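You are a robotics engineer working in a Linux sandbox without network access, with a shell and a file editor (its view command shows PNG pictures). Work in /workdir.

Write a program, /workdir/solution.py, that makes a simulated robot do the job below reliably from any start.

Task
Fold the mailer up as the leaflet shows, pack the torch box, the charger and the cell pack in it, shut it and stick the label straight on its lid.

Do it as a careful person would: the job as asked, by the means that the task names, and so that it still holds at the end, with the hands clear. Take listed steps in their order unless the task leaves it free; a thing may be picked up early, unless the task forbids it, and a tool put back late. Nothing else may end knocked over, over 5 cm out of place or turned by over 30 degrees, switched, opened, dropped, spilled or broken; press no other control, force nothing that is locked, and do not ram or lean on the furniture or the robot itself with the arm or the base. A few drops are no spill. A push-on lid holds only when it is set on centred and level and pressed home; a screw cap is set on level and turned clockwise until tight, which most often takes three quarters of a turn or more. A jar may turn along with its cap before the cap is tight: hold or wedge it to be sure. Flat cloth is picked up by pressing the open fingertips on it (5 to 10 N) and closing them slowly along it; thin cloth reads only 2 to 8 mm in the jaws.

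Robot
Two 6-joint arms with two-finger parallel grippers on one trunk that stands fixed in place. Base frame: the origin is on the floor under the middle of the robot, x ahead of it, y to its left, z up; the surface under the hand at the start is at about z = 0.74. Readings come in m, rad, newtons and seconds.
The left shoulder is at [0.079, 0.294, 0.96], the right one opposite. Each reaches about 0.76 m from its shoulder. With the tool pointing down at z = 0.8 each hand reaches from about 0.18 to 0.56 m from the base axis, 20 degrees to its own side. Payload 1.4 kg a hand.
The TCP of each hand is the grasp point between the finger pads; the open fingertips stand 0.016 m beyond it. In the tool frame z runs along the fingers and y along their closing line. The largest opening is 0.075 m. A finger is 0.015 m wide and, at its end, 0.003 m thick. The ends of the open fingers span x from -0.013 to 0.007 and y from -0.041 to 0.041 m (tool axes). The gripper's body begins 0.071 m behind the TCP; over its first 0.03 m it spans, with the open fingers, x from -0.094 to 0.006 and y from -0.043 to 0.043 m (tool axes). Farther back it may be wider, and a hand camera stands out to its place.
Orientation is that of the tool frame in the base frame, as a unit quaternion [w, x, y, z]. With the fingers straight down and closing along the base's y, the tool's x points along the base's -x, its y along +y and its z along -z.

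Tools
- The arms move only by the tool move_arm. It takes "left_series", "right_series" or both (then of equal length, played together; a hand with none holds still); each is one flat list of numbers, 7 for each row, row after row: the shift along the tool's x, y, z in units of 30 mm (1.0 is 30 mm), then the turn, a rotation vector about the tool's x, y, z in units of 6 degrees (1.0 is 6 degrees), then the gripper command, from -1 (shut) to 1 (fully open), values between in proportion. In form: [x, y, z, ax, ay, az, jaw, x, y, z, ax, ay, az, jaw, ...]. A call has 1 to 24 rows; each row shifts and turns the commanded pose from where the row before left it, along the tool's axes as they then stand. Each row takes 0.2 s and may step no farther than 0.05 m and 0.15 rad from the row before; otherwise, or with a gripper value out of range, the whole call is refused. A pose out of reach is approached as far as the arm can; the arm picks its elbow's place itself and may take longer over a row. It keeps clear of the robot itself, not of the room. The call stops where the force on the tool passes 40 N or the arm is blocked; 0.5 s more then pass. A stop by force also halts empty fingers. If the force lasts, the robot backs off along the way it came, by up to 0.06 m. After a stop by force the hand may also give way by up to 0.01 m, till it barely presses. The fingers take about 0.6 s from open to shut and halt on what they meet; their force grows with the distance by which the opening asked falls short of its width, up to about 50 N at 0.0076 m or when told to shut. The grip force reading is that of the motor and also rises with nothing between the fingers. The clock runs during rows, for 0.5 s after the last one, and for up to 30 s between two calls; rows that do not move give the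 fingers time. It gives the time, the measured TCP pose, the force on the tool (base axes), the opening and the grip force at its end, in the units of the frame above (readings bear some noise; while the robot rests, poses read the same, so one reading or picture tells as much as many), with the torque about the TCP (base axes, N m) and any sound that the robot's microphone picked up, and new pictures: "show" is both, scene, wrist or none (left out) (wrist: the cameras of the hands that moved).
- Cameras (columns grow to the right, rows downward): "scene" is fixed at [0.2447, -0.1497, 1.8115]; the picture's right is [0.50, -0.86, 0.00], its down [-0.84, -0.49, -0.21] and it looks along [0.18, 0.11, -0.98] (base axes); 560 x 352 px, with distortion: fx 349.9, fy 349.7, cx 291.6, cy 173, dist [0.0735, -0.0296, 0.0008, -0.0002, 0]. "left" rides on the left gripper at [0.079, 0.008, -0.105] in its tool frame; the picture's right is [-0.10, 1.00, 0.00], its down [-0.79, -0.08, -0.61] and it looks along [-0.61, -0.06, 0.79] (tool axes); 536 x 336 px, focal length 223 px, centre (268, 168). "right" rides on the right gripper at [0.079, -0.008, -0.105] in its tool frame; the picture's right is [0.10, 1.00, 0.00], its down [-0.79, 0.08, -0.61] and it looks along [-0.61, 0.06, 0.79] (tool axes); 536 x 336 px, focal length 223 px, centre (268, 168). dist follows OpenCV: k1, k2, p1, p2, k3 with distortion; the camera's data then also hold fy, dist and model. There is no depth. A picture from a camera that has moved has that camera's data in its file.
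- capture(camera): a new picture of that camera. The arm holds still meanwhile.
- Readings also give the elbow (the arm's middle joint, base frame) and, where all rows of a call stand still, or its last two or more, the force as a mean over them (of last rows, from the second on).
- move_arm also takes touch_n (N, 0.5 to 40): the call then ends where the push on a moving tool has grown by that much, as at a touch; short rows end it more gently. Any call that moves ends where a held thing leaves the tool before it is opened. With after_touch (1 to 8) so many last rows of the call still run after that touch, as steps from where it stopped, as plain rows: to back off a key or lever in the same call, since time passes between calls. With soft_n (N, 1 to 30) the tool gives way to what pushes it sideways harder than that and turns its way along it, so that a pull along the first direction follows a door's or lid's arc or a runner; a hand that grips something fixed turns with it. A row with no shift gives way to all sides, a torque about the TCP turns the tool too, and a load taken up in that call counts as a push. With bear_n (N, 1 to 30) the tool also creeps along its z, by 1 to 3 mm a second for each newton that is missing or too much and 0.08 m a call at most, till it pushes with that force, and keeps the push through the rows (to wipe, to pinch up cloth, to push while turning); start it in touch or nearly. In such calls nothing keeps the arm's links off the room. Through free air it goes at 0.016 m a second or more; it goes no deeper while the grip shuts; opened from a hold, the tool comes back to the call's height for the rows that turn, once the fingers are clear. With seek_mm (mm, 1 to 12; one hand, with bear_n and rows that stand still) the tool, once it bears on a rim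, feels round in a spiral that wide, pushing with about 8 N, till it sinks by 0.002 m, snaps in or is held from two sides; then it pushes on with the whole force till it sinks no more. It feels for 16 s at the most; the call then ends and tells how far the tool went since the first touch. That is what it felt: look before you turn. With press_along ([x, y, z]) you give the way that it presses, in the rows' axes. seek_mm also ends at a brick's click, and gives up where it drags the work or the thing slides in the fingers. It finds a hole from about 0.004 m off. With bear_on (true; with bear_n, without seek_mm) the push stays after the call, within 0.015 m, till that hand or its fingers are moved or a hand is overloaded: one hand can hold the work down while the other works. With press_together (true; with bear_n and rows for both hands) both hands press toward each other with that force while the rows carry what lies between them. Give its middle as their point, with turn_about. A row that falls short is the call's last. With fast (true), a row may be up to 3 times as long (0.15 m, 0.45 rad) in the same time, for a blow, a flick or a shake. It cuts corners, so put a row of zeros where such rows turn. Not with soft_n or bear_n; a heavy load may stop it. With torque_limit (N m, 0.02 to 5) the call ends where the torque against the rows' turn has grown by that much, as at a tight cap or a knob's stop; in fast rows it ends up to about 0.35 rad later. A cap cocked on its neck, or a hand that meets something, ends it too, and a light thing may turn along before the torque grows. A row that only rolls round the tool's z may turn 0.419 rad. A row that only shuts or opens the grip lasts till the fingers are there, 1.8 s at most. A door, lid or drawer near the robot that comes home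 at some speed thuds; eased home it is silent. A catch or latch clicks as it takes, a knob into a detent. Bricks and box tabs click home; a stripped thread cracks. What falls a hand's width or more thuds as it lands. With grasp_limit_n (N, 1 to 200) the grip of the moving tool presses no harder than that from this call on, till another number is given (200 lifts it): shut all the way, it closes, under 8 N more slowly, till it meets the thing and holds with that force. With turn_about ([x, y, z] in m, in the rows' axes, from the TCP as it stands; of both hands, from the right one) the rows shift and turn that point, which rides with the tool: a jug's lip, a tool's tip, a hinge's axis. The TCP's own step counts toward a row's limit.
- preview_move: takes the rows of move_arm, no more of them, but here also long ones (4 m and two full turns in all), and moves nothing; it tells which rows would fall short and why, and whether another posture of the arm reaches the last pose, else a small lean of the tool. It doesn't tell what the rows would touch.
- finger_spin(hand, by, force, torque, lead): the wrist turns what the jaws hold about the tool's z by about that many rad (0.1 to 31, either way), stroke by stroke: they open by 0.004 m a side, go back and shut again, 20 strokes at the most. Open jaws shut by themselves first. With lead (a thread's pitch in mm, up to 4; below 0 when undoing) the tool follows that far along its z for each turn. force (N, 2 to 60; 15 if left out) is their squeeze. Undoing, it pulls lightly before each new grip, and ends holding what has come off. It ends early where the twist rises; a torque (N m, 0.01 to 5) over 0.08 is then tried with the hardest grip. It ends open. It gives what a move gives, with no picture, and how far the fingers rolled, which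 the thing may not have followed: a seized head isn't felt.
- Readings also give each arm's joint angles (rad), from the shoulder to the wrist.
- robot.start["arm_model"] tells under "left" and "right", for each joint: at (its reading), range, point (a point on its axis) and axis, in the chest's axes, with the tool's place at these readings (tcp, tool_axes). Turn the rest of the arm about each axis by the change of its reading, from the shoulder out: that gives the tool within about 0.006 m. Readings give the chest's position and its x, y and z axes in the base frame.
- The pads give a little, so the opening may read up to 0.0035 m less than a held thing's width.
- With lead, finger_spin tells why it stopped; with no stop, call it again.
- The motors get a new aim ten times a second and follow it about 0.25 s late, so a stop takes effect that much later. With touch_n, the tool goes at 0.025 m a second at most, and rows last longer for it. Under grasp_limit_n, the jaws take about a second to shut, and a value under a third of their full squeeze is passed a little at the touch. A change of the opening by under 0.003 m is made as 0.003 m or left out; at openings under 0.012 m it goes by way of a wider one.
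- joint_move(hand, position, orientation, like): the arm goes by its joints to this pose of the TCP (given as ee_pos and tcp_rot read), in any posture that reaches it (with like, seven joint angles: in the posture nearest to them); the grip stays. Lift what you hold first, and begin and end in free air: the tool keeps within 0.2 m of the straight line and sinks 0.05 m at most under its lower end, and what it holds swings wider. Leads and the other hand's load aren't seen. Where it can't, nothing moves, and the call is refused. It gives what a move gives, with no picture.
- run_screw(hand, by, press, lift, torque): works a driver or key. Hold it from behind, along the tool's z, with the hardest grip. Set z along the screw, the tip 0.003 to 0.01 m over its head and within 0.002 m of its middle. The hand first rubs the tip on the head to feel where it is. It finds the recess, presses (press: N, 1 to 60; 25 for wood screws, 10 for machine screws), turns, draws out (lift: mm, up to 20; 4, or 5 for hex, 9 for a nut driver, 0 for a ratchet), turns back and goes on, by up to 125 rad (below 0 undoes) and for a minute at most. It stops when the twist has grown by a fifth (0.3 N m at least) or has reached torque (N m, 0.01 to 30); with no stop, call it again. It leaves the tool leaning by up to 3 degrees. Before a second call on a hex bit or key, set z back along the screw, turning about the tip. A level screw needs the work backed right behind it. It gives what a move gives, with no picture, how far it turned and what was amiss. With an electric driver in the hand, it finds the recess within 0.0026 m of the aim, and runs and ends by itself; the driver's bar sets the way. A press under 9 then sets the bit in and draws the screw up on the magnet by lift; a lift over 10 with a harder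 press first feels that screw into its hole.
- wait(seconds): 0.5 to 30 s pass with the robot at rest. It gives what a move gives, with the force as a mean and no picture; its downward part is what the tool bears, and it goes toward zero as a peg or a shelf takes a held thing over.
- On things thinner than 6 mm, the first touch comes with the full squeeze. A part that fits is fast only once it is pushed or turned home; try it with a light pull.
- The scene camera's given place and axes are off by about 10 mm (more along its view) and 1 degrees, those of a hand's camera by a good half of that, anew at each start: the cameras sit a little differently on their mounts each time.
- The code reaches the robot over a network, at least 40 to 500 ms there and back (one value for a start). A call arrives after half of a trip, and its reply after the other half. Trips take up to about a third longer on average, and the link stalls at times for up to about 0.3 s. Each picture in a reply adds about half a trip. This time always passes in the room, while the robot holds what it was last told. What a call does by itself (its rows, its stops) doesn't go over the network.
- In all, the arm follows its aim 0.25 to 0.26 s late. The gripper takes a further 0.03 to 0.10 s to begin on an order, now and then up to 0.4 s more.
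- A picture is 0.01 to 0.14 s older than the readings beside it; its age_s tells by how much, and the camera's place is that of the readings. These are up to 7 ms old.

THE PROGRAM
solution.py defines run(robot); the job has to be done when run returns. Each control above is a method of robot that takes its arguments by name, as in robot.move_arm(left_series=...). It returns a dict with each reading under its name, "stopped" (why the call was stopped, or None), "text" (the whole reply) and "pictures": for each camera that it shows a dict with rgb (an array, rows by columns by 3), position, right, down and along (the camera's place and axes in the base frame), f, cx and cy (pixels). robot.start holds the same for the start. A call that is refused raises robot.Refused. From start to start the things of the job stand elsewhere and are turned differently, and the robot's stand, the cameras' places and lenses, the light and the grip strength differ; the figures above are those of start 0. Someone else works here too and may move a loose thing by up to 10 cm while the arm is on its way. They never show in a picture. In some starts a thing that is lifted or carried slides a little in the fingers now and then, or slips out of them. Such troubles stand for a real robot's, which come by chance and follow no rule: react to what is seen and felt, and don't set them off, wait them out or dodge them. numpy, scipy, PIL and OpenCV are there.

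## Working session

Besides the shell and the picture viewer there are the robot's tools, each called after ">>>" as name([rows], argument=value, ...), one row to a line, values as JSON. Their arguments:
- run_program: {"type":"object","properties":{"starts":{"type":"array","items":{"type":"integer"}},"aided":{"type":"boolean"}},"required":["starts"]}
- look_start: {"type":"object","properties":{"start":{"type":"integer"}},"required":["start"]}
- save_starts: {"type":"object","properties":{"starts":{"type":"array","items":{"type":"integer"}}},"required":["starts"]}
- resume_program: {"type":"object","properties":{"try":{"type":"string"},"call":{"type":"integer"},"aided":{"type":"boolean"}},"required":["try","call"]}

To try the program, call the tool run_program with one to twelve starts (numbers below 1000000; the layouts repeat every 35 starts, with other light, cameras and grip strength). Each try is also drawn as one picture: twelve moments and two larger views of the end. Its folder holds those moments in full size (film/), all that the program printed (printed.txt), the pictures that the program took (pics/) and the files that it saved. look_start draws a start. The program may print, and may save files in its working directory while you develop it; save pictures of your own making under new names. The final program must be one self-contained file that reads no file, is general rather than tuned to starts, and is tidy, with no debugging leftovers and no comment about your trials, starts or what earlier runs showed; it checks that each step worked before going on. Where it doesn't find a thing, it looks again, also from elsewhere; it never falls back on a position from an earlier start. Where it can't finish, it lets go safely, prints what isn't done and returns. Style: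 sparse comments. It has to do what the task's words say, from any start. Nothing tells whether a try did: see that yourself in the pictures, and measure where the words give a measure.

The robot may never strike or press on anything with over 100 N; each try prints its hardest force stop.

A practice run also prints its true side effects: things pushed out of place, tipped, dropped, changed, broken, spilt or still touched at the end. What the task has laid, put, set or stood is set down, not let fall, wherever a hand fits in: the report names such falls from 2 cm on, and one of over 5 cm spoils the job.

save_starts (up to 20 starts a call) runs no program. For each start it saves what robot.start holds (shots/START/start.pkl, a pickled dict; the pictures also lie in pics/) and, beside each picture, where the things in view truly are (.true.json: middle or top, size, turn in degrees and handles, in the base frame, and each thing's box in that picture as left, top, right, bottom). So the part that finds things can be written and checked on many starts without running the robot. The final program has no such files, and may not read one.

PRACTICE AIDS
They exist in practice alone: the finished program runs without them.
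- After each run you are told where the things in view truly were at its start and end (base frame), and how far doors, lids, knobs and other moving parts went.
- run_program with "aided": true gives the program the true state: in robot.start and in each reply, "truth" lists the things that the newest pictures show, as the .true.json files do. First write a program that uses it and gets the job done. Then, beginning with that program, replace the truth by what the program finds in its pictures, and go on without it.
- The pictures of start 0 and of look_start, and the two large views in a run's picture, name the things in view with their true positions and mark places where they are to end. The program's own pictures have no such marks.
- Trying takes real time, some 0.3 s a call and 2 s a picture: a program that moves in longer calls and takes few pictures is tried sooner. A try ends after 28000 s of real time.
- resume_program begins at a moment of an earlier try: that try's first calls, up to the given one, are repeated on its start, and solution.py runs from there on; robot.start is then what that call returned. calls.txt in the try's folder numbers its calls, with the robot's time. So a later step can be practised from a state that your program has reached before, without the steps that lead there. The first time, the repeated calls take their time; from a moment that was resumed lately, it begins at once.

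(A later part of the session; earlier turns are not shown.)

```bash
cd /workdir && cat sites.py job.py
```

```text
L, R = HANDS
WALLS = {'F': 90, 'B': 55}
# Pairs of notches that cage the flat blank between two fingertips: each tip's place (mm) and its way out.
NOTCHES = [[(s * u, v, s * 0.7, 0.7), (-s * 156.5, -68, -s * 0.7, -0.7)] for u, v in ((156.5, 68), (87.5, 245)) for s in (1, -1)]
NOTCHES.append([(s * 104, 127.8, s * 1.5, 0.55) for s in (1, -1)])
HOLD_FRONT, HOLD_SIDE = [(-62, -61, 36, (0, 27, 0)), (-100, -61, 110, (0, 27, 0))], [(-95, -8, 25, (90, 32, 0))]
HOLD_EARS = [(-95, 36, 12, (90, 55, 0)), (-95, 36, 85, (90, 55, 0)), (-95, 35, 95, (90, 10, 0)), (-138, -8, -38, (90, 44, 8))]
AT_EARS = [(-185, 80, 14, (62, 14, -58)), (-133, 56, 27, (32, 42, -58)), (-128, -80, 42, (0, 32, 10)), (-128, -80, 92, (0, 32, 10))]
AT_SIDE = [(-153, -84, -65, (86, 25, 11)), (-265, -8, 14, (90, 25, -58)), (-190, -8, 22, (90, 25, -62))]
AT_WINGS = [(-86, -21, 91, (91, 78, -1)), (-154, 66, 198, (5, 30, -3)), (-37, 0, 90, (90, 35, 0))]
# Each stage: where the mailer would best lie, its hinges, and the left and right hands' most telling poses.
STAGES = {
    'flat': ((0.38, 0.05), {}, [(-175, 92, 53, (90, -8, -42)), (-190, 92, 10, (90, -8, -42)), (-59, -41, 57, (90, 0, -68)),
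                                (-30, 160, 190, (90, 42, 0)), (-175, 196, 10, (90, 20, -55))],
             [(-63, -78, -47, (0, -6, 25)), (-25, 25, 30, (90, 22, -15)), (-90, -55, 190, (0, 27, 34))]),
    'left ears': ((0.39, 0.03), WALLS, AT_EARS + HOLD_FRONT, HOLD_FRONT + [(-62, -42, 28, (0, 27, -35))]),
    'right ears': ((0.39, 0.05), WALLS, HOLD_FRONT, AT_EARS),
    'left side': ((0.45, 0.05), {**WALLS, 'B': 90}, AT_SIDE + HOLD_FRONT, HOLD_EARS),
    'right side': ((0.45, 0.08), {**WALLS, 'B': 90, 'Lo': 90, 'Lt': 90, 'Li': 90}, HOLD_SIDE, AT_SIDE),
    'packing': ((0.41, 0.02), {**WALLS, 'B': 90, **{s + p: 90 for s in 'LR' for p in 'oti'}},
                AT_WINGS + [(13, -2, 270, (0, 18, 18))], AT_WINGS + [(-45, 100, 35, (90, 4, -38)), (-10, -62, 120, (0, 10, 68))])}


def card_balls(M, angles):
    """Small balls all over the card."""
    out = []
    for T, corners in zip(frames(M, angles), CORNERS):
        low, high = corners.min(0), corners.max(0)
        us, vs = (np.linspace(low[k], high[k], int((high[k] - low[k]) / 0.025) + 2) for k in (0, 1))
        out.append(apply(T, [[u, v, 0] for u in us for v in vs]))
    return np.pad(np.vstack(out), ((0, 0), (0, 1)))


def least(cost, starts, steps):
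    runs = [minimize(cost, x, method='Nelder-Mead', options=dict(initial_simplex=np.vstack([x, x + np.diag(steps)]), maxfev=90)) for x in starts]
    return min(runs, key=lambda run: run.fun).x


class Sites(Hands):
    """Plans where the mailer lies at each stage, and gets it there."""

    def crowding(self, card, arms=NOTHING):
        """How badly the card and the arms come up against what cannot be moved."""
        balls = np.vstack([card, arms])
        gaps = [block_gap(balls, self.things['feeder'], SIZE['feeder']).min() - 0.01, self.foot - (balls[:, 0] + balls[:, 3]).max() + 0.008,
                card[:, 0].min() - 0.16, (balls[:, 1] - balls[:, 3]).min() - self.wall]
        return sum(max(0, 0.02 - g) + 15 * max(0, 0.01 - g) for g in gaps)

    def site(self, stage):
        """The best place for a stage, and the balls that the card and the arms fill there."""
        home, angles, *specs = STAGES[stage]
        poses = [(hand, inv(self.M) @ self.at(hand, *spec)) for hand, some in zip(HANDS, specs) for spec in some]
        card = card_balls(np.eye(4), angles)

        def filled(M):
            return placed(M, card), np.vstack([body(hand, M @ T, 0.05) for hand, T in poses])

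        def cost(p):
            M = flat(*p)
            reach = np.array([self.reach(hand, M @ T) for hand, T in poses])
            strain = np.maximum(0.022 - reach, 0).sum() + 5 * np.maximum(0.004 - reach, 0).sum()
            return strain + self.crowding(*filled(M)) + 0.4 * (((p - [*home, -np.pi / 2]) * [1.5, 1, 0.3]) ** 2).sum()
        grid = [vec(home[0] + x, y, rad(yaw)) for x in (0, -0.03) for y in np.arange(-0.06, 0.3, 0.04) for yaw in (-90, -80)]
        p = least(cost, sorted(grid, key=cost)[:2], [0.015, 0.02, -0.08])
        self.say('site', stage, flat(*p), cost(p), min(self.reach(hand, flat(*p) @ T) for hand, T in poses), self.crowding(*filled(flat(*p))))  #d
        return flat(*p), np.vstack(filled(flat(*p)))

    def strokes(self, goal):
        """The flat blank's places on its way to the goal."""
        turn = wrap(heading(goal) - heading(self.M))
        count, card, way = int(abs(turn) / 0.7) + 1, card_balls(np.eye(4), {}), [self.M]
        for k in range(1, count):
            def place(p):
                return flat(*p, heading(self.M) + turn * k / count) @ frame(-EY * 0.06)

            def cost(p):
                swept = [place(p), blend(way[-1], place(p), 0.5), blend(place(p), goal, 0.5 if k == count - 1 else 0)]
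                return sum(self.crowding(placed(M, card)) for M in swept) + 0.4 * norm(p - [0.44, 0.06]) ** 2
            way.append(place(least(cost, [apply(way[-1], EY * 0.06)[:2]], [0.02, 0.03])))
        return way[1:] + [goal]

    def plan(self):
        """Chooses the sites and clears the items out of them."""
        self.sites, keep_out = {}, []
        for stage in STAGES:
            self.sites[stage], balls = self.site(stage)
            keep_out.append(balls)
        way = [self.M] + self.strokes(self.sites['flat'])
        keep_out += [card_balls(blend(A, B, s), {}) for A, B in zip(way, way[1:]) for s in (0.25, 0.5, 0.75, 1)]
        self.keep_out = np.vstack(keep_out)
        for name in sorted(ITEMS, key=lambda name: self.things[name][0, 3]):
            self.park(name, self.keep_out[self.keep_out[:, 2] - self.keep_out[:, 3] < TABLE + 0.05])

    def in_notch(self, M, notch, turn, z=-3, out=0):
        u, v, du, dv = notch
        return frame(apply(M, vec(u + out * du, v + out * dv, z) / 1000) - turn @ TIP, turn)

    def caging(self, places, notches):
        """The margin with which the hands can follow two notches through some places, and each hand's notch and turn."""
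        notches = sorted(notches, key=lambda notch: -apply(places[1], vec(*notch[:2], 0) / 1000)[1])
        plan, margins = {}, []
        for hand, notch in zip(HANDS, notches):
            x, y, _ = apply(places[1], vec(*notch[:2], 0) / 1000) - shoulder(hand)
            best = (-9, None)
            for k, (off, lean) in enumerate((off, lean) for off in (0, -45, 45, -90, 90) for lean in (20, 32, 44)):
                turn = ori(deg(np.arctan2(y, x)) + off * SIDE[hand], lean)
                if best[0] < 0.025 - 3e-4 * k:
                    poses = [self.in_notch(M, notch, turn, z) for M in places for z in (0, 50)]
                    best = max(best, (min(self.fits(hand, poses, 0), 0.025) - 3e-4 * k, turn), key=lambda b: b[0])
            plan[hand] = notch, best[1]
            margins.append(best[0])
        margins += [gap(*(body(h, self.in_notch(M, *plan[h])) for h in HANDS)) - 0.03 for M in places]
        return min(margins), plan

    def stroke(self, goal):
        end, offers = self.strokes(goal)[0], []
        for share in (1, 0.7, 0.45, 0.25):
            places = [blend(self.M, end, share * s) for s in (0, 0.5, 1)]
            offers += [(*self.caging(places, notches), places[2]) for notches in NOTCHES]
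            best = max(offers, key=lambda offer: offer[0] - 0.006 * (offer[1][L][0] in NOTCHES[-1]))
            if best[0] > 0.008:
                break
        self.say('stroke', share, best[0], best[2])  #d
        return best[1:]

    def slide(self, goal):
        """Slides the flat blank toward the goal, between two fingertips that stand in notches of its outline."""
        plan, end = self.stroke(goal)

        def both(*way):
            return {h: [self.in_notch(M, *plan[h], *more) for M, *more in way] for h in HANDS}
        for h in HANDS:
            self.travel(h, self.in_notch(self.M, *plan[h], 50, 10), 0)
        if not self.unmoved():
            return
        self.move(**both((self.M, 14, 10)), step=0.02)
        self.move(**both((self.M, -3, 10), (self.M, -3, -2)), step=0.005)
        self.move(**both(*[(blend(self.M, end, s),) for s in np.linspace(0.2, 1, 5)]), step=0.012, rest=1)
        self.move(**{h: frame((self.in_notch(end, *plan[h]) - self.pose(h))[:3, 3] * [1, 1, 0]) @ self.cmd[h] for h in HANDS}, step=0.005, rest=1)
        self.move(**both((end, 0, 3), (end, 15, 6), (end, 90, 6)), step=0.02)
        self.M = end
        if self.look(shift=8).quality < 0.6:
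            self.refind()
        self.say('slid', end)  #d

    def refind(self):
        for hand in HANDS:
            self.stand_off(hand)
        self.find_blank()

    def unmoved(self):
        """Whether the mailer still lies where the hands were sent to."""
        before = self.M
        if self.look().quality < 0.5:
            self.refind()
            return False
        return spread(before, self.M) < 0.015


# The hand's lean along a back ear's way round its hinge, with the back wall at 55 and at 90 degrees.
EAR_ANGLES = (-18, 25, 70, 105, 140, 180)
EAR_TURNS = vec([(62, 14, -59), (30, 42, -59), (33, 51, -35), (28, 48, -9), (26, 45, 11), (26, 42, 30)],
                [(84, 14, -59), (48, 39, -50), (62, 52, -39), (43, 55, 2), (21, 42, 23), (11, 16, 44)])


class Job(Sites):
    def until(self, what, done, step, tries=3):
        for _ in range(tries):
            if done():
                return
            step()
        if not done():
            raise Stuck('could not ' + what)

    def land(self, hand, u, v, turn, finger=0):
        self.go(hand, self.at(hand, u, v, 16, turn, finger), step=0.02)
        self.go(hand, self.at(hand, u, v, -8, turn, finger), step=0.005, rest=1)
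        return self.tip(hand, finger)[2]

    def pin(self, hand, u, v, turn, force=20):
        self.land(hand, u, v, turn)
        self.go(hand, self.pushing(hand, self.pose(hand), -EZ * force), step=0.012, tries=0)
        self.say('pin', hand)  #d

    def unpin(self, hand, rise=0.04):
        self.go(hand, [raised(self.pose(hand), 0.003), raised(self.pose(hand), rise)], step=0.02)

    def on_panel(self, name, u, v, z=1.5, **angles):
        """Where a point of the flat blank now is (mm)."""
        return apply(fold({**self.angle, **angles})[name], vec(u, v, z) / 1000) * 1000

    def lift_ear(self):
        """Drags the left back ear up by its edge."""
        turn, finger, v = (90, 15, -12), 35, 85
        at = lambda u, z: self.at(L, u, v, z, turn, finger)
        z = self.land(L, -165, v, turn, finger)
        self.go(L, [at(-165, z - 3), at(-121, z - 3)], step=0.008)
        self.go(L, [at(-117, z + 20), at(-105, z + 45)])
        self.go(L, at(-175, z + 45), step=0.02)
        self.look(['scene', L], 3, eLB=(15, 10), B=(0, 2))
        self.say('ear', L, z)  #d

    def raise_back(self):
        """Turns the back wall up a little by its ear, and presses the ear flat again."""
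        pin = (-25, 25, (90, 22, -15))
        self.travel(R, self.at(R, *pin[:2], 50, pin[2]), 0)
        self.travel(L, self.at(L, -165, 85, 50, (90, 15, -12), 35), 0.07)
        if not self.unmoved():
            return
        self.pin(R, *pin)
        self.until('lift an ear', lambda: self.angle['eLB'] > 12, self.lift_ear, 4)
        turn, finger, v = (90, -8, -42), 20, 92
        self.go(L, (self.at(L, -190, v, 40, turn, finger), 0.04))
        z = self.land(L, -172, v, turn, finger)
        self.go(L, [self.at(L, u, v, z + 1, turn, finger) for u in (-165, -116)], step=0.008)
        G = self.at(L, -104, v, z + 12, turn)
        self.go(L, (G, 0), step=0.004, rest=3, grasp_limit_n=30)
        self.say('grip', L, z)  #d
        swing = lambda a: self.M @ fold({'B': a})['B'] @ inv(self.M) @ G
        self.go(L, [swing(a) for a in (15, 30, 45, 60, 45, 25)], step=0.008, turn=0.08)
        self.go(L, [(swing(25), 0.02), swing(25), swing(25) @ frame(-EZ * 0.07)], step=0.015)
        self.say('swung')  #d
        press = lambda v, z: self.at(L, -138, v, z, (90, 5, -20))
        self.go(L, [(press(74, 65), 0), press(74, 35)])
        self.go(L, press(77, 4), step=0.008, rest=1)
        self.say('flat', L)  #d
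        self.go(L, [press(76, 40), press(85, 80)])
        self.unpin(R)
        self.look(B=(16, 8), eLB=(5, 8))
        self.say('raised')  #d

    def behind_lid(self, a, force=0, out=0):
        """A finger behind the lid, on its way round the back wall's hinge."""
        s, c, r = np.sin(rad(a)), np.cos(rad(a)), np.interp(a, [50, 100], [135, 112])
        turn = (90, np.interp(a, [0, 60], [20, 0]), np.interp(a, [25, 60], [-55, -70]))
        return self.at(L, np.interp(a, [0, 60], [-80, -58]) - out, 61.5 + r * c, r * s + 3, turn, 0, (0, -force * s, force * c))

    def leave_lid(self, *angles):
        self.go(L, [self.behind_lid(a) for a in angles] + [self.behind_lid(angles[-1], out=125)], step=0.025)

    def fold_back(self):
        """Gets a finger under the lid and lays the back wall well over."""
        pin, first = (-50, -42, (0, -7, 36)), max(1, self.angle['B'] - 30)
        self.travel(R, self.at(R, *pin[:2], 50, pin[2]), 0)
        self.travel(L, raised(self.behind_lid(first, out=110), 0.04), 0)
        if not self.unmoved():
            return
        self.pin(R, *pin)
        self.go(L, [self.behind_lid(first + 6, out=95), self.behind_lid(first, out=80), self.behind_lid(first)], step=0.01)
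        self.say('in', L)  #d
        self.go(L, [self.behind_lid(a, a / 40 * (a > 50)) for a in (10, 20, 30, 45, 60, 75, 90, 105, 120, 135) if a > first], step=0.02, rest=1)
        self.say(135, L)  #d
        self.leave_lid(120, 100, 80, 60, 45)
        self.unpin(R)
        self.look(shift=10, B=(65, 10), lid=(5, 6), tuck=(0, 4), eLB=(5, 6), eRB=(0, 3), wL=(5, 6))
        self.say('back')  #d

    def tip_over(self):
        """Lays the mailer on its back."""
        B = self.angle['B']

        def lid(a, before=5, u=-20):
            s, c = np.sin(rad(a)), np.cos(rad(a))
            return self.at(L, u, 61.5 + 140 * c - before * s, 140 * s + before * c, (90, 42, 0))
        self.stand_off(R)
        self.travel(L, lid(B, 70, -40), 0)
        self.go(L, lid(B, 20))
        self.go(L, [lid(a) for a in (B - 15, B - 30, 20)], step=0.012)
        self.go(L, [self.at(L, -30, 160, 190, (90, 42, 0)), self.at(L, -220, 100, 230, (70, 30, 0))], step=0.04)
        self.look(shift=10, floor=(B - 6, 8), B=(B - 6, 8), lid=(0, 4))
        self.say('over')  #d

    def on_front(self, hand, bend=90, tilt=0, back=0):
        return self.at(hand, *self.on_panel('F', -62, -95.5, floor=tilt, F=bend), (0, 27, 90 - tilt - bend)) @ frame(-EZ * back)

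    def fold_front(self):
        """Takes the front wall of the mailer that lies on its back, and brings it down upright."""
        self.until('tip the mailer over', lambda: self.angle['floor'] > 30, self.tip_over)
        t, F, B = (self.angle[k] for k in ('floor', 'F', 'B'))
        self.stand_off(L)
        self.travel(R, self.on_front(R, F, t, 0.07), 0.075)
        self.go(R, self.on_front(R, F, t), step=0.025)
        self.go(R, (self.on_front(R, F, t), 0), rest=4, grasp_limit_n=30)
        self.say('grip', R)  #d
        if not self.holds(R, 0.003, 0.002):
            self.go(R, [(self.on_front(R, F, t), 0.075)] * 3 + [self.on_front(R, F, t, 0.07)])
            self.look(shift=15, floor=(t, 15), B=(B, 8))
            return
        way, start = [], self.M
        for s in (0.2, 0.4, 0.6, 0.8, 1):
            self.M = blend(start, self.sites['left ears'], s)
            way.append(self.on_front(R, F + s * (90 - F), t * (1 - s)))
        way += [self.on_front(R, a) for a in (100, 110, 120, 128) if self.reach(R, self.on_front(R, a)) > 0.004]
        self.go(R, way, step=0.02, rest=1)
        self.say('over', len(way), R)  #d
        self.go(R, [*way[:4:-1], self.on_front(R, 80), self.on_front(R)], step=0.02)
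        self.settle(R, self.on_front(R))
        self.say('down', R)  #d
        self.holder, self.grip = R, inv(self.M) @ self.on_front(R)
        self.follow()
        self.look(shift=8, F=(90, 3), B=(B, 8), floor=(0, 2))
        self.take_hold(R)

    def hand_over(self, hand):
        """The other hand takes the front wall."""
        self.travel(hand, self.on_front(hand, back=0.07), 0.04)
        self.go(hand, self.on_front(hand), step=0.02)
        self.settle(hand, self.on_front(hand), 1)
        self.go(hand, (self.cmd[hand], 0), rest=4, grasp_limit_n=30)
        self.say('taken', hand)  #d
        if not self.holds(hand, 0.003, 0.002):
            self.let_go(hand, 0.04, 0.07)
            self.look()
            return
        self.let_go(OTHER[hand], 0.03, 0.07)
        self.take_hold(hand)

    def take_hold(self, hand):
        self.holder, self.grip = hand, inv(self.M) @ self.pose(hand)

    def follow(self):
        """The held mailer is where the hand has got to."""
        T = self.M @ self.grip
        D = self.pose(self.holder) @ inv(T)
        self.M = frame((apply(D, T[:3, 3]) - T[:3, 3]) * [1, 1, 0]) @ about(T[:3, 3], EZ * rotvec(D[:3, :3])[2]) @ self.M

    def carry(self, stage):
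        """Slides the held mailer to a stage's site."""
        goal, hand = self.sites[stage], self.holder
        if spread(self.M, goal) > 0.012:
            if spread(self.M, goal) > 0.04:
                self.stand_off(OTHER[hand])
            self.go(hand, [raised(blend(self.M, goal, s) @ self.grip, 0.002) for s in (0.25, 0.5, 0.75, 1)], step=0.02)
            self.settle(hand, goal @ self.grip)
            self.follow()

    def hold_side(self, hand, z=25):
        at = lambda z: self.at(hand, -95, -8, z, (90, 32, 0))
        self.travel(hand, at(95), 0.04)
        self.go(hand, at(z), step=0.02)
        self.go(hand, (at(z), 0), rest=6, grasp_limit_n=30)
        self.say('hold', hand)  #d
        self.take_hold(hand)

    def let_go(self, hand, jaw=0.04, back=0):
        T = self.pose(hand)
        self.go(hand, [T, (T, jaw), T, T, T @ frame(-EZ * back) if back else raised(T, 0.075)], step=0.025)
        if self.holder == hand:
            self.holder = None

    def round_ear(self, hand, wall, psi, rho=None):
        """A finger on an ear that stands at the angle psi."""
        v, rho = (81.5, rho or 42) if wall == 'B' else (-91.5, rho or 38)
        turn = (0, 32, np.interp(psi, [0, 90], [10, 0]))
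        if wall == 'B':
            turns = EAR_TURNS[0] + (EAR_TURNS[1] - EAR_TURNS[0]) * np.clip((self.angle['B'] - 55) / 35, 0, 1)
            turn = [np.interp(psi, EAR_ANGLES, column) for column in turns.T]
        return self.at(hand, *self.on_panel(wall, -95 - rho * np.cos(rad(psi)), v, 1.5 + rho * np.sin(rad(psi))), turn)

    def fold_ear(self, hand, wall):
        name = f'e{hand[0].upper()}{wall}'
        way = lambda *a: self.round_ear(hand, wall, *a)
        first = max(self.angle[name] - 22, -18) if wall == 'B' else self.angle[name] - 30
        if wall == 'B':
            self.travel(hand, raised(way(first + 8, 100), 0.02), 0)
            self.go(hand, [way(first + 6, 85), way(first)], step=0.02)
        else:
            self.travel(hand, raised(way(first), 0.06), 0)
        self.go(hand, [way(a) for a in np.linspace(first, 184 if wall == 'B' else 190, 11)], step=0.012)
        self.say(wall, hand)  #d
        self.go(hand, [way(160), way(130), way(130) @ frame(-EZ * 0.08) if wall == 'B' else raised(way(130), 0.06)], step=0.02)
        self.follow()
        self.look(['scene', hand], 3, B=(self.angle['B'] - 4, 8), **{name: (88, 12)})
        self.say('off')  #d

    def fold_ears(self, hand):
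        for wall in 'BF':
            self.until('fold in an ear', lambda: self.angle[f'e{hand[0].upper()}{wall}'] > 72, lambda: self.fold_ear(hand, wall))

    def hold_ears(self):
        """The right hand sets the back wall upright by its ear, which brings its palm down on the front ear."""
        T, B = self.at(R, -95, 36, 12, (90, 55, 0)), self.angle['B'] + 2
        swing = lambda a: self.M @ fold({'B': a - 90})['B'] @ inv(self.M) @ T
        self.travel(R, swing(B) @ frame(-EZ * 0.075), 0.04)
        self.go(R, swing(B), step=0.015)
        self.settle(R, swing(B), 1)
        self.go(R, (self.cmd[R], 0), rest=4, grasp_limit_n=40)
        self.say('ear held', R)  #d
        if self.holds(R, 0.003, 0.002):
            self.go(R, [swing(a) for a in np.linspace(B, 92, 5)], step=0.01, turn=0.08)
            self.say('swung', R)  #d
            self.go(R, self.pushing(R, swing(92), -EZ * 14, PALM), step=0.012, rest=2)
            self.follow()
            self.look(shift=4, B=(89, 8), F=(90, 3))
            self.say('palm', R)  #d
            if self.angle['B'] > 82:
                self.let_go(L, 0.04, 0.07)
                self.take_hold(R)
                return
        self.let_go(R, 0.04, 0.075)
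        self.look(B=(58, 10))

    def raise_flap(self, hand):
        """The holder tilts the mailer, so that a finger gets under the side flap; the jaws then open beneath it."""
        n, level, turn = hand[0].upper(), self.cmd[self.holder], (90, 25, -60)
        tilted = about(apply(self.M, EX * 0.099 * SIDE[hand]), self.M[:3, 1] * rad(8) * SIDE[hand]) @ level

        def under(a, r=100, jaw=0):
            return self.at(hand, -101 - r * np.cos(rad(a)), -8, 2 + r * np.sin(rad(a)), turn, -jaw / 2), jaw / 1000
        self.travel(hand, under(12, 165)[0], 0)
        self.move(**{hand: under(3.5, 160), self.holder: tilted}, step=0.015, rest=1)
        self.say('tilted', hand)  #d
        self.go(hand, under(6, 105), step=0.015)
        self.say('in', hand)  #d
        self.move(**{hand: [under(20), under(35)], self.holder: level}, step=0.015)
        self.go(hand, [under(50), under(65)] + [under(65, 100, jaw) for jaw in (14, 28, 42, 56, 70)], step=0.015)
        self.follow()
        self.look(['scene', hand], 3, **{n + 'o': (58, 12), n + 't': (10, 8), n + 'i': (8, 8)})
        self.say('up', hand)  #d

    def roll_side(self, hand):
        n, v = hand[0].upper(), -8
        self.until('raise a side flap', lambda: self.angle[n + 'o'] > 35, lambda: self.raise_flap(hand))

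        def roll(lean, jaw, z, force=4, u=-100):
            return self.at(hand, u, v, z, (90, 25 + 7 * (1 - lean / 65), -lean), jaw / 2, (force, 0, -3 * (lean < 60))), jaw / 1000
        for way in ([(62, 70, 36, 0, -135), (62, 70, 38)], [(45, 62, 40)], [(25, 55, 40)], [(10, 48, 35), (0, 36, 28, 2)]):
            self.go(hand, [roll(*a) for a in way], step=0.012)
            self.say(way[-1][0], hand)  #d
        self.follow()
        T = self.at(hand, -95, v, 22, (90, 32, 0))
        for _ in range(3):
            self.go(hand, (T, 0), step=0.005, rest=6, grasp_limit_n=15)
            self.say('pinch', hand)  #d
            if self.width(hand) < 0.0105 and not self.last['stopped']:
                break

    def lock(self, hand):
        """Pinches the rolled wall and presses its tabs home with the palm."""
        n = hand[0].upper()
        at = lambda z, force=0: self.at(hand, -95, 30, z, (90, 50, 0), 0, (0, 0, -force), PALM)
        clicks = self.clicks
        self.go(hand, (at(22), 0), step=0.006, rest=4, grasp_limit_n=10)
        self.say('lean', hand)  #d
        for _ in range(3):
            if self.width(hand) < 0.0105:
                break
            self.go(hand, (at(22), 0), rest=6, grasp_limit_n=25)
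            self.say('pinch', hand)  #d
        for force in (8, 18, 26, 30, 33, 36):
            self.go(hand, (at(14, force), 0), step=0.01, rest=5, grasp_limit_n=10)
            self.say('palm', force, hand)  #d
            if self.clicks > clicks + 1 or self.last['stopped']:
                break
        self.go(hand, [at(20), (at(20), 0.04), at(20), raised(at(20), 0.07)], step=0.02)
        self.follow()
        self.look(B=(88, 5), F=(89, 3), **{n + 'o': (90, 8), n + 't': (82, 8), n + 'i': (98, 12), f'e{n}F': (90, 2), f'e{n}B': (90, 2)})
        self.say('locked', self.clicks - clicks)  #d
        if self.angle[n + 't'] + self.angle[n + 'i'] < 165:
            raise Stuck('could not lock a side wall')

    def back_step(self):
        if self.angle['B'] > 10:
            self.fold_back()
        elif spread(self.M, self.sites['flat']) < 0.018:
            self.raise_back()
        else:
            self.slide(self.sites['flat'])

    def erect(self):
        self.until('fold up the back wall', lambda: self.angle['B'] > 50, self.back_step, 14)
        self.mark('back')  #d
        self.until('fold up the front wall', lambda: self.holder == R, self.fold_front)
        self.mark('front')  #d
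        self.fold_ears(L)
        self.until('take over the front wall', lambda: self.holder == L, lambda: self.hand_over(L))
        self.carry('right ears')
        self.fold_ears(R)
        self.mark('ears')  #d
        self.carry('left side')
        self.look()
        self.take_hold(L)
        self.until('set the back wall upright', lambda: self.holder == R, self.hold_ears)
        self.mark('upright')  #d
        self.roll_side(L)
        self.lock(L)
        self.mark('left')  #d
        self.hold_side(L)
        self.let_go(R, 0.03)
        self.carry('right side')
        self.roll_side(R)
        self.lock(R)
        self.mark('right')  #d
```

```bash
cd /workdir && cat job2.py devh.py m6.py dev.py lg.sh mk.sh res.py
```

```text
    def pack(self, name, u, shove=0):
        """Sets an item on the mailer's floor at u, after sliding it there by `shove` to make room (mm)."""
        _, hand, G = self.best_grasp(name, [self.find(name)], grasps((35, 30, 40)))
        held = self.pick(hand, name, G)
        if held is None:
            return
        self.go(hand, raised(self.cmd[hand], 0.035), step=0.015)
        place = lambda u: self.M @ flat(u / 1000, 0.002, np.pi * (G[1, 0] > 0), 0.003)
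        self.travel(hand, raised(place(u + shove) @ held, 0.08))
        self.look()
        self.settle(hand, raised(place(u + shove) @ held, 0.08))
        self.go(hand, raised(self.cmd[hand], -0.068), step=0.015)
        if shove:
            self.go(hand, frame(-self.M[:3, 0] * shove / 1000) @ self.cmd[hand], step=0.008)
        self.go(hand, raised(self.cmd[hand], -0.015), step=0.005, rest=1)
        self.say('put', hand)  #d
        self.release(hand, name, place(u), 0.085)
        self.record('packed', CAMERAS, name=name)  #d
        self.say('at', self.true_place(name))  #d
        self.packed.append(name)
        self.stand_off(hand)

    def riding(self, panel, G, **angles):
        """The pose G, given for the upright lid, carried along with `panel`."""
        return self.M @ fold({'B': 87, **angles})[panel] @ inv(fold({'B': 90})[panel]) @ inv(self.M) @ G

    def fold_wings(self):
        def pose(hand, wing, lid, rise=0):
            name = 'w' + hand[0].upper()
            return self.riding(name, self.at(hand, -124, 61.5, 146, (0, 30, 0)), lid=lid, **{name: wing}) @ frame(-EZ * rise)

        def both(*way, jaw=0):
            return {h: [(pose(h, *w), jaw) for w in way] for h in HANDS}
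        for hand in HANDS:
            self.travel(hand, pose(hand, 5, self.angle['lid'], 0.06), 0.05)
        self.look(lid=(self.angle['lid'], 4))
        lid = self.angle['lid']
        self.move(**both((5, lid), jaw=0.05), step=0.02)
        self.move(**both((5, lid)), rest=6, grasp_limit_n=25)
        self.say('grip', L, R)  #d
        self.move(**both(*[(w, 7) for w in (20, 40, 60, 80, 94)]), step=0.012)
        self.say('in', L)  #d
        self.move(**both((95, 15), (94, 30), (92, 44), (92, 51)), step=0.012, rest=3)
        self.say('down', L)  #d
        self.move(**both((91, 40), (90, 28)), step=0.012)
        self.say('eased', L)  #d
        self.move(**{h: [(pose(h, 90, 28), 0.014)] * 3 + [pose(h, 88, 28, 0.04), frame(-self.M[:3, 0] * SIDE[h] * 0.06) @ pose(h, 80, 25, 0.04)]
                     for h in HANDS}, step=0.015)
        self.look(shift=15, lid=(21, 6), wL=(82, 8), wR=(82, 8))
        self.say('wings')  #d

    def back_up(self):
        """Sets a finger behind the back wall."""
        at = lambda u, v, z: self.at(R, u, v, z, (90, 4, -38))
        self.travel(R, at(-45, 105, 70), 0)
        self.go(R, [at(-45, 85, 35), at(-45, 68, 35)], step=0.015)

    def fold_tuck(self):
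        grasp = lambda tuck, lid, rise=0: self.riding('tuck', self.at(L, 35, 61.5, 214, (0, 18, 0)), lid=lid, tuck=tuck) @ frame(-EZ * rise)
        lid = self.angle['lid']
        self.travel(L, grasp(0, lid, 0.07), 0.06)
        self.go(L, grasp(0, lid), step=0.02)
        self.go(L, (grasp(0, lid), 0), rest=6, grasp_limit_n=25)
        self.say('grip', L)  #d
        self.go(L, [grasp(a, 23) for a in (15, 30, 45, 62, 45, 30)], step=0.012)
        self.say('turned', L)  #d
        self.go(L, [(grasp(30, 23), 0.03)] * 2 + [grasp(30, 23, 0.055)], step=0.02)
        self.look(lid=(21, 5), tuck=(25, 10))
        self.say('tuck')  #d

    def shut_lid(self):
        def astride(lid, depth, jaw, behind=0, tilt=0, force=0, along=0):
            p = apply(fold({'B': 90, 'lid': lid})['lid'], vec(5, 244 - depth, -behind) / 1000) * 1000
            return self.at(L, *p, (0, 57, lid - tilt), max(jaw, 6) / 2, (0, along * 0.3, -force - along)), jaw / 1000

        def crease(tuck, force, behind, r=40, tilt=22):
            jaw = (r * np.sin(rad(tuck)) + behind + 3) / np.cos(rad(tilt))
            return astride(22, jaw * np.sin(rad(tilt)) - r * np.cos(rad(tuck)), jaw, behind, tilt, along=force)

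        def vee(lid, force):
            return astride(lid, 46, 42, 0, 23, force)
        self.travel(L, astride(22, -90, 25, 20, 22)[0], 0.025)
        self.go(L, crease(5, 0, 20), step=0.025)
        for way in ([(28, 0, 15), (45, 2.5, 13), (60, 4, 12)], [(75, 4.5, 10), (90, 4.5, 8)], [(105, 4.5, 6, 42), (118, 4, 4, 44)]):
            self.go(L, [crease(*a) for a in way], step=0.006)
            self.say(way[-1][0], L)  #d
        self.go(L, vee(22, 2), step=0.003, rest=2)
        self.look(lid=(24, 6), tuck=(130, 15))
        self.say('vee', L)  #d
        if self.angle['tuck'] > 110:
            self.go(L, [vee(23, 12), vee(27, 15)], step=0.012)
            self.go(L, [vee(33, 14), vee(42, 10)], step=0.012)
            self.look(lid=(40, 10), tuck=(135, 8), wL=(88, 5), wR=(88, 5))
            self.say('through', L)  #d
        if self.angle['lid'] < 30:
            raise Stuck('lid')
        self.go(L, [vee(54, 4), vee(68, 5)], step=0.01)
        self.say('entered', L)  #d
        self.go(L, [astride(71, 48, w, 0, tilt, 6) for w, tilt in ((49, 38), (53, 50), (60, 60), (72, 66))], step=0.006)
        self.say('tilted', L)  #d
        self.go(L, [astride(90, 48, 72, 0, 85, 6), astride(90, 48, 72, 0, 85, 16)], step=0.008, rest=3)
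        self.say('pressed', L)  #d
        self.go(L, [astride(90, 48, 72, 10, 85), astride(90, 48, 72, 70, 85)], step=0.015)
        self.look(lid=(88, 8), tuck=(92, 3), wL=(90, 2), wR=(90, 2))
        self.say('shut')  #d

    def label_grip(self, P, bend, pitch, lean, jaw=0, back=0):
        """The pose whose lower finger lies under the near left corner of a label at P, turned up by `bend`."""
        b, p, turn = rad(bend), rad(pitch), ori(180, lean, pitch - 90)
        tip = vec(-30, -16 - 31.7 * np.cos(b), 31.7 * np.sin(b)) + (13 - back) * vec(0, np.cos(p), -np.sin(p)) + jaw / 2 * vec(0, np.sin(p), np.cos(p))
        return P @ frame(tip / 1000 - turn @ TIP, turn), jaw / 1000

    def take_label(self):
        label = lambda: self.things['feeder'] @ frame([0, -LABEL_OFFSET, 0.075])

        def ease(pitch, lean, top):
            way = [(-25, pitch, 45, 20), (-25, pitch, 45), (pitch, pitch, 0), (top, top, 0), (top, top, 0, 50)]
            reach = min(self.reach(R, self.label_grip(label(), b, p, lean, *a)[0]) for b, p, *a in way)
            return min(0.04, reach) - 1e-4 * (abs(lean - 10) + abs(pitch - 35) + 4 * (88 - top))
        self.find('feeder')
        pitch, lean, top = max(((p, a, t) for p in (25, 35, 45, 55, 65, 72) for a in range(-10, 35, 10) for t in (88, 80, 72)), key=lambda o: ease(*o))
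        self.say('label', pitch, lean, top, ease(pitch, lean, top))  #d
        at = lambda bend, pitch, *more: self.label_grip(label(), bend, pitch, lean, *more)
        jaw = min(18 + 13 * np.tan(rad(pitch)) + 12 / np.cos(rad(pitch)), 75)
        self.until('get at the label', lambda: self.hover(R, 'feeder', at(-14, pitch, jaw)[0], jaw / 1000), lambda: None)
        self.go(R, at(-14, pitch, jaw, 30), step=0.015)
        self.settle(R, at(-14, pitch, jaw, 30)[0])
        off = self.cmd[R] @ inv(at(-14, pitch, jaw, 30)[0])
        shifted = lambda *way: [(off @ T, w) for T, w in (at(*a) for a in way)]
        self.go(R, shifted((-14, pitch, jaw)), step=0.01, rest=1)
        self.go(R, shifted(*[(b, pitch, jaw) for b in np.linspace(0, pitch, 4)]), step=0.005, rest=1)
        self.go(R, shifted(*[(pitch, pitch, w) for w in np.linspace(jaw, 0, 7)]), step=0.005, rest=3, grasp_limit_n=40)
        for p, force in [(p, f) for p in (60, 72, 80, 88) for f in (3, 6) if pitch <= p <= top]:
            way = label()[:3, :3] @ vec(0, -np.cos(rad(p)), np.sin(rad(p)))
            self.go(R, forcing(R, off @ at(p, p)[0], way * force, TIP), step=0.008, rest=2)
            gone = (apply(self.pose(R), TIP) - apply(at(p, p)[0], TIP)) @ way
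            self.say('peel', p, force, gone, self.robot.truth.get('label', {}).get('tilt'))  #d
            if gone > 0.01:
                break
        self.go(R, raised(self.pose(R), 0.07), step=0.008)
        self.record('label', CAMERAS)  #d
        return lean

    def lay_label(self, lean):
        place = lambda: self.M @ frame([0.02, 0.002, 0.0645])
        self.load[R] = placed(inv(self.label_grip(np.eye(4), 0, 0, lean)[0]), vec(*[[u, v, 0, 0.008] for u in (-0.045, 0, 0.045) for v in (-0.045, 0, 0.045)]))

        def slope(a, rise=0, pitch=22):
            P = place()
            far = about(apply(P, [0, 0.0475, 0]), -P[:3, 0] * rad(a))
            return raised(far @ self.label_grip(P, pitch - a, pitch - a, lean)[0], rise / 1000)

        def press(u, v, z, force=0):
            return self.at(L, 20 + u, 2 + v, z, (90, 5, -28), 0, (0, 0, -force))
        self.travel(L, self.at(L, -120, -40, 200, (0, 30, 0)), 0)
        self.travel(R, slope(22, 40))
        self.look()
        self.settle(R, slope(22, 40))
        off = self.cmd[R] @ inv(slope(22, 40))
        self.go(R, off @ slope(22, 15), step=0.01)
        self.record('label', CAMERAS)  #d
        self.go(R, [off @ slope(a) for a in (22, 15, 8, 2)], step=0.004, rest=2)
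        self.load[R] = NOTHING
        self.travel(L, press(-25, 28, 100))
        self.go(L, [press(-25, 28, 75), press(-25, 28, 64), press(-25, 28, 64, 10)], step=0.008, rest=2)
        T, out = raised(off @ slope(2), 0.006), -self.M[:3, 1]
        self.go(R, (T, 0.014), rest=3)
        self.go(R, [frame(out * 0.04) @ T, frame(out * 0.05 + EZ * 0.04) @ T], step=0.006)
        self.go(L, [press(-25, 28, 64), press(-25, 28, 80)], step=0.01)
        self.stand_off(R)
        for u, v in ((0, 32), (32, 32), (32, 0), (0, 0), (-32, 0), (-32, -32), (0, -32), (32, -32)):
            self.go(L, [press(u, v, 80), press(u, v, 64), press(u, v, 64, 10), press(u, v, 64, 10), press(u, v, 64), press(u, v, 80)], step=0.012)
        self.stand_off(L)
        self.record('label', CAMERAS)  #d

    def finish(self):
        self.carry('packing')
        self.let_go(L, 0.04)
        for hand in HANDS:
            self.stand_off(hand)
        self.look()
        self.packed = []
        for name, u, shove in (('torch box', -36, 0), ('charger', -10, 25), ('cell pack', 37, 0)):
            self.until('pack the ' + name, lambda: name in self.packed, lambda: self.pack(name, u, shove))
        self.mark('packed')  #d
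        self.fold_wings()
        self.back_up()
        self.fold_tuck()
        self.shut_lid()
        self.go(R, self.at(R, -60, 100, 90, (90, 4, -38)))
        self.stand_off(L)
        self.mark('shut')  #d
        self.lay_label(self.take_label())
        self.mark('label')  #d


import pickle, time as _time, base64, zlib, traceback
np.set_printoptions(precision=4, suppress=True, linewidth=170)
SHORT={'left inner wall':'Li','left wall top':'Lt','left outer wall':'Lo','right inner wall':'Ri','right wall top':'Rt','right outer wall':'Ro','front wall':'F','back wall':'B','lid':'lid','tuck flap':'tuck','left front ear':'eLF','right front ear':'eRF','left back ear':'eLB','right back ear':'eRB','left lid wing':'wL','right lid wing':'wR'}
RESUME = None
LOG = open('log.txt', 'w', buffering=1)
REC = open('looks.pkl', 'wb')
class Spy:
    def __init__(s, robot):
        s.r, s.n, s.Refused, s.start, s.truth, s.known, s.time = robot, 0, robot.Refused, robot.start, {}, {}, 0
        s.keep(robot.start)
    def keep(s, r):
        if 'truth' in r:
            s.truth = {t['name']: t for t in (r['truth']['things'] if isinstance(r['truth'], dict) else r['truth'])}
            s.known.update(s.truth)
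        s.time = r.get('time', s.time)
        t = [l for l in r['text'].split('\n') if any(k in l for k in ('stopped', 'reach', 'sound', 'heard', 'short by'))]
        if t: print('   ! #%d' % s.n, ' / '.join(t).replace('out of reach, approached as far as the arm can', '')[:200], file=LOG)
        return r
    def __getattr__(s, name):
        def call(**k):
            s.n += 1
            return s.keep(getattr(s.r, name)(**k))
        return call
def true_state(j, known=False):
    t = j.robot.known if known else j.robot.truth
    m = t.get('mailer')
    angle = {v: t['mailer ' + k]['now'] for k, v in SHORT.items() if 'mailer ' + k in t}
    if not m: return None, angle
    angle['floor'] = m['tilt']
    return flat(*m['centre'][:2], rad(m['yaw'])) @ frame(-EY * 0.0615 * (1 - np.cos(rad(m['tilt'])))), angle
def true_thing(j, name):
    t = j.robot.known.get('label' if name == 'feeder' else name)
    return t and flat(*t['centre'][:2], rad(t['yaw'])) @ frame(EY * 0.0235 * (name == 'feeder'))
def fmt(a):
    if isinstance(a, (float, np.floating)): return '%.4g' % a
    if isinstance(a, np.ndarray) and a.shape == (4, 4): return '(%.0f %.0f %.0f)' % (*a[:2, 3] * 1000, deg(heading(a)))
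    if isinstance(a, np.ndarray): return '[' + ' '.join('%.3g' % v for v in a.ravel()) + ']'
    return str(a)
def say(j, *a, quiet=False):
    if quiet: return print(*map(fmt, a[1:]), end='; ', file=LOG)
    out = []
    for h in HANDS:
        if h in [x for x in a if isinstance(x, str)] and j.M is not None:
            out.append('tip %.0f %.0f %.0f' % tuple(apply(inv(j.M) @ j.pose(h), TIP) * 1000) + ' F %.0f %.0f %.0f' % tuple(j.M[:3, :3].T @ j.force(h)) + ' w%.1f' % (j.width(h) * 1000))
    M, angle = true_state(j)
    s = ' '.join('%s=%.0f' % kv for kv in angle.items() if abs(kv[1]) > 1.5)
    if s == getattr(say, 'last', None): s = '='
    else: say.last = s
    print('#%d' % j.robot.n, *[fmt(x)[:1] if isinstance(x, str) and x in HANDS else fmt(x) for x in a], *out, '|', s, fmt(M) if M is not None else '', file=LOG)
Rig.say = say
def record(j, kind, cameras, **more):
    shots = []
    for c in cameras:
        p = j.picture(c); got = []
        keep = Shot.__init__
        Shot.__init__ = lambda self, picture, *a: got.extend(a)
        j.shot(c); Shot.__init__ = keep
        shots.append((c, {**p, 'rgb': cv2.imencode('.png', np.asarray(p['rgb']))[1]}, *got))
    pickle.dump(dict(kind=kind, call=j.robot.n, shots=shots, truth=dict(j.robot.truth), known=dict(j.robot.known), M=j.M, angle=dict(j.angle), things=dict(j.things), poses={h: j.pose(h) for h in HANDS}, **more), REC); REC.flush()
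Rig.record = record
def checkpoint(j, name):
    state = {k: v for k, v in vars(j).items() if k not in ('robot', 'last', 'pictures')}
    pickle.dump((name, j.robot.n, state, j.robot.known), open('ck_%s.pkl' % name, 'wb'))
    print('== %s #%d t=%.0f real=%.0f cpu=%.0f' % (name, j.robot.n, j.robot.time, _time.time() - T0, _time.process_time()), file=LOG)
T0 = _time.time()

TRUE_LOOK = True
CALIBS = {}
def start_key(j): return tuple(np.round(np.r_[j.robot.start['pictures']['scene']['position'], j.robot.start['left_ee_pos'][:2]], 2).tolist())
def recall(j):
    j.key, j.gauge = start_key(j), None
    if j.key in CALIBS:
        j.flaws, j.tweak = CALIBS[j.key]; j.cmd = {h: j.pose(h) for h in HANDS}; j.find_blank()
        return True
def gauge(j):
    if getattr(j, 'gauge', None) is None:
        M = true_state(j, True)[0]
        j.gauge = np.eye(4) if M is None else j.M @ inv(M)
        pickle.dump((j.key, (j.flaws, j.tweak)), open('calib.pkl', 'wb'))
    return j.gauge
def off(j, name, P):
    Q = true_thing(j, name)
    if Q is None: return ''
    D = inv(gauge(j) @ Q) @ P
    return 'off %.0f %.0f %.0f' % (*D[:2, 3] * 1000, (deg(heading(D)) + 90) % 180 - 90)
def true_place(j, name):
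    M, P = true_state(j, True)[0], true_thing(j, name)
    return '' if M is None or P is None else fmt(inv(M) @ P) + ' z%.0f' % (j.robot.known[name]['centre'][2] * 1000 - 740)
def judge(j, fit):
    M, angle = true_state(j)
    text = 'q%.2f/%d' % (fit.quality, fit.found)
    if M is not None:
        D = inv(gauge(j) @ M) @ j.M
        text += ' dM %.0f %.0f %.1f' % (*D[:2, 3] * 1000, deg(heading(D)))
    text += ''.join(' %s%+.0f' % (k, j.angle[k] - v) for k, v in angle.items() if abs(j.angle[k] - v) > 4)
    print('   look #%d' % j.robot.n, text, file=LOG)
    if TRUE_LOOK:
        if M is not None: j.M, fit.quality = gauge(j) @ M, 1
        j.angle.update(angle)
STOP_AT = None
class Done(Exception): pass
def mark(j, name):
    j.say(name); checkpoint(j, name)
    if name == STOP_AT: raise Done(name)
for _f in (recall, off, true_place, judge, mark): setattr(Rig, _f.__name__, _f)
def guarded(work):
    try: work()
    except Done: pass
    except Exception as e:
        print(traceback.format_exc(limit=-3), file=LOG); print('ENDED', repr(e))
def resumed(robot):
    name, n, state, known = pickle.loads(zlib.decompress(base64.b64decode(RESUME)))
    j = Job.__new__(Job); vars(j).update(state); j.robot = Spy(robot); j.robot.n = n; j.robot.known = {**known, **j.robot.known}; j.note(robot.start)
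    return j

def run(robot):
    j = Job(Spy(robot))
    def work():
        j.survey(); j.mark('survey'); j.plan(); j.mark('parked'); j.erect(); j.finish()
    guarded(work)
import json,pickle,glob,sys,os,time
os.environ['OMP_NUM_THREADS']=os.environ['OPENBLAS_NUM_THREADS']='1'
for _f in ('lib.py','card.py','see.py'): exec(compile(open(_f).read(),_f,'exec'))
np.set_printoptions(precision=4,suppress=True,linewidth=170)
def load(f):
    p=json.load(open(f[:-4]+'.json')); p['rgb']=cv2.imread(f)[:,:,::-1].copy()
    for k in ('position','right','down','along'): p[k]=np.array(p[k])
    return p
def records(path):
    with open(path,'rb') as f:
        while True:
            try: yield pickle.load(f)
            except (EOFError,pickle.UnpicklingError): break
def replies(run):
    out=list(records(f'runs/{run}/replies.pkl'))
    for r in out:
        for p in r['pictures'].values(): p['rgb']=cv2.imdecode(p['rgb'],1)
    return out
def truth(r): return {t['name']:t for t in (r['truth']['things'] if isinstance(r['truth'],dict) else r['truth'])}
def trueM(r):
    t=truth(r)['mailer']; return flat(*t['centre'][:2],rad(t['yaw']))
def overlay(shot,G=None):
    im=np.uint8(shot.rgb-1)[:,:,::-1].copy()
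    if G is not None:
        panel,X,px,n,free=shot.edges(G)
        if len(panel):
            d,w=shot.seek(px,n,free,3)
            for p,r,ww,f in zip(px,d,w,free): cv2.circle(im,tuple(int(round(v)) for v in p),1,((0,255,0) if f else (0,255,255)) if ww and abs(r)<1.5 else (0,0,255) if f else (255,0,0),-1)
    return im
def sheet(ims,cols,name='v/m.png',scale=1):
    ims=[cv2.resize(i,(int(536*scale),int(336*scale)),interpolation=cv2.INTER_AREA) for i in ims]
    ims+=[ims[0]*0]*(-len(ims)%cols)
    cv2.imwrite(name,np.vstack([np.hstack(ims[i:i+cols]) for i in range(0,len(ims),cols)]))
def looks(run,kind=None):
    for r in records(f'runs/{run}/looks.pkl'):
        if kind and r['kind'] not in kind: continue
        r['run']=run; r['cams']=[s[0] for s in r['shots']]
        r['shots']=[Shot({**s[1],'rgb':cv2.imdecode(s[1]['rgb'],1)},*s[2:]) for s in r['shots']]
        yield r
#!/bin/bash
# lg.sh RUN FROM [TO] : compact log
grep -vE "site |parking|^  File|^    [a-z~^ ]" runs/$1/log.txt | sed -n "/$2/,/${3:-NEVER}/p" | sed -E 's/ \(1 is at the shoulder\)//; s/; the commanded pose is now the measured one//' | cut -c1-${W:-170}
#!/bin/bash
cat "$@" > solution.py && python -c "import ast;ast.parse(open('solution.py').read())" && echo built
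# res.py TRY NAME -> resume.py holds the checkpoint; prints the call number
import sys,pickle,base64,zlib
raw=open(f'runs/{sys.argv[1]}/ck_{sys.argv[2]}.pkl','rb').read()
print('call',pickle.loads(raw)[1]); open('resume.py','w').write('\nRESUME = %r\n'%base64.b64encode(zlib.compress(raw)))
```

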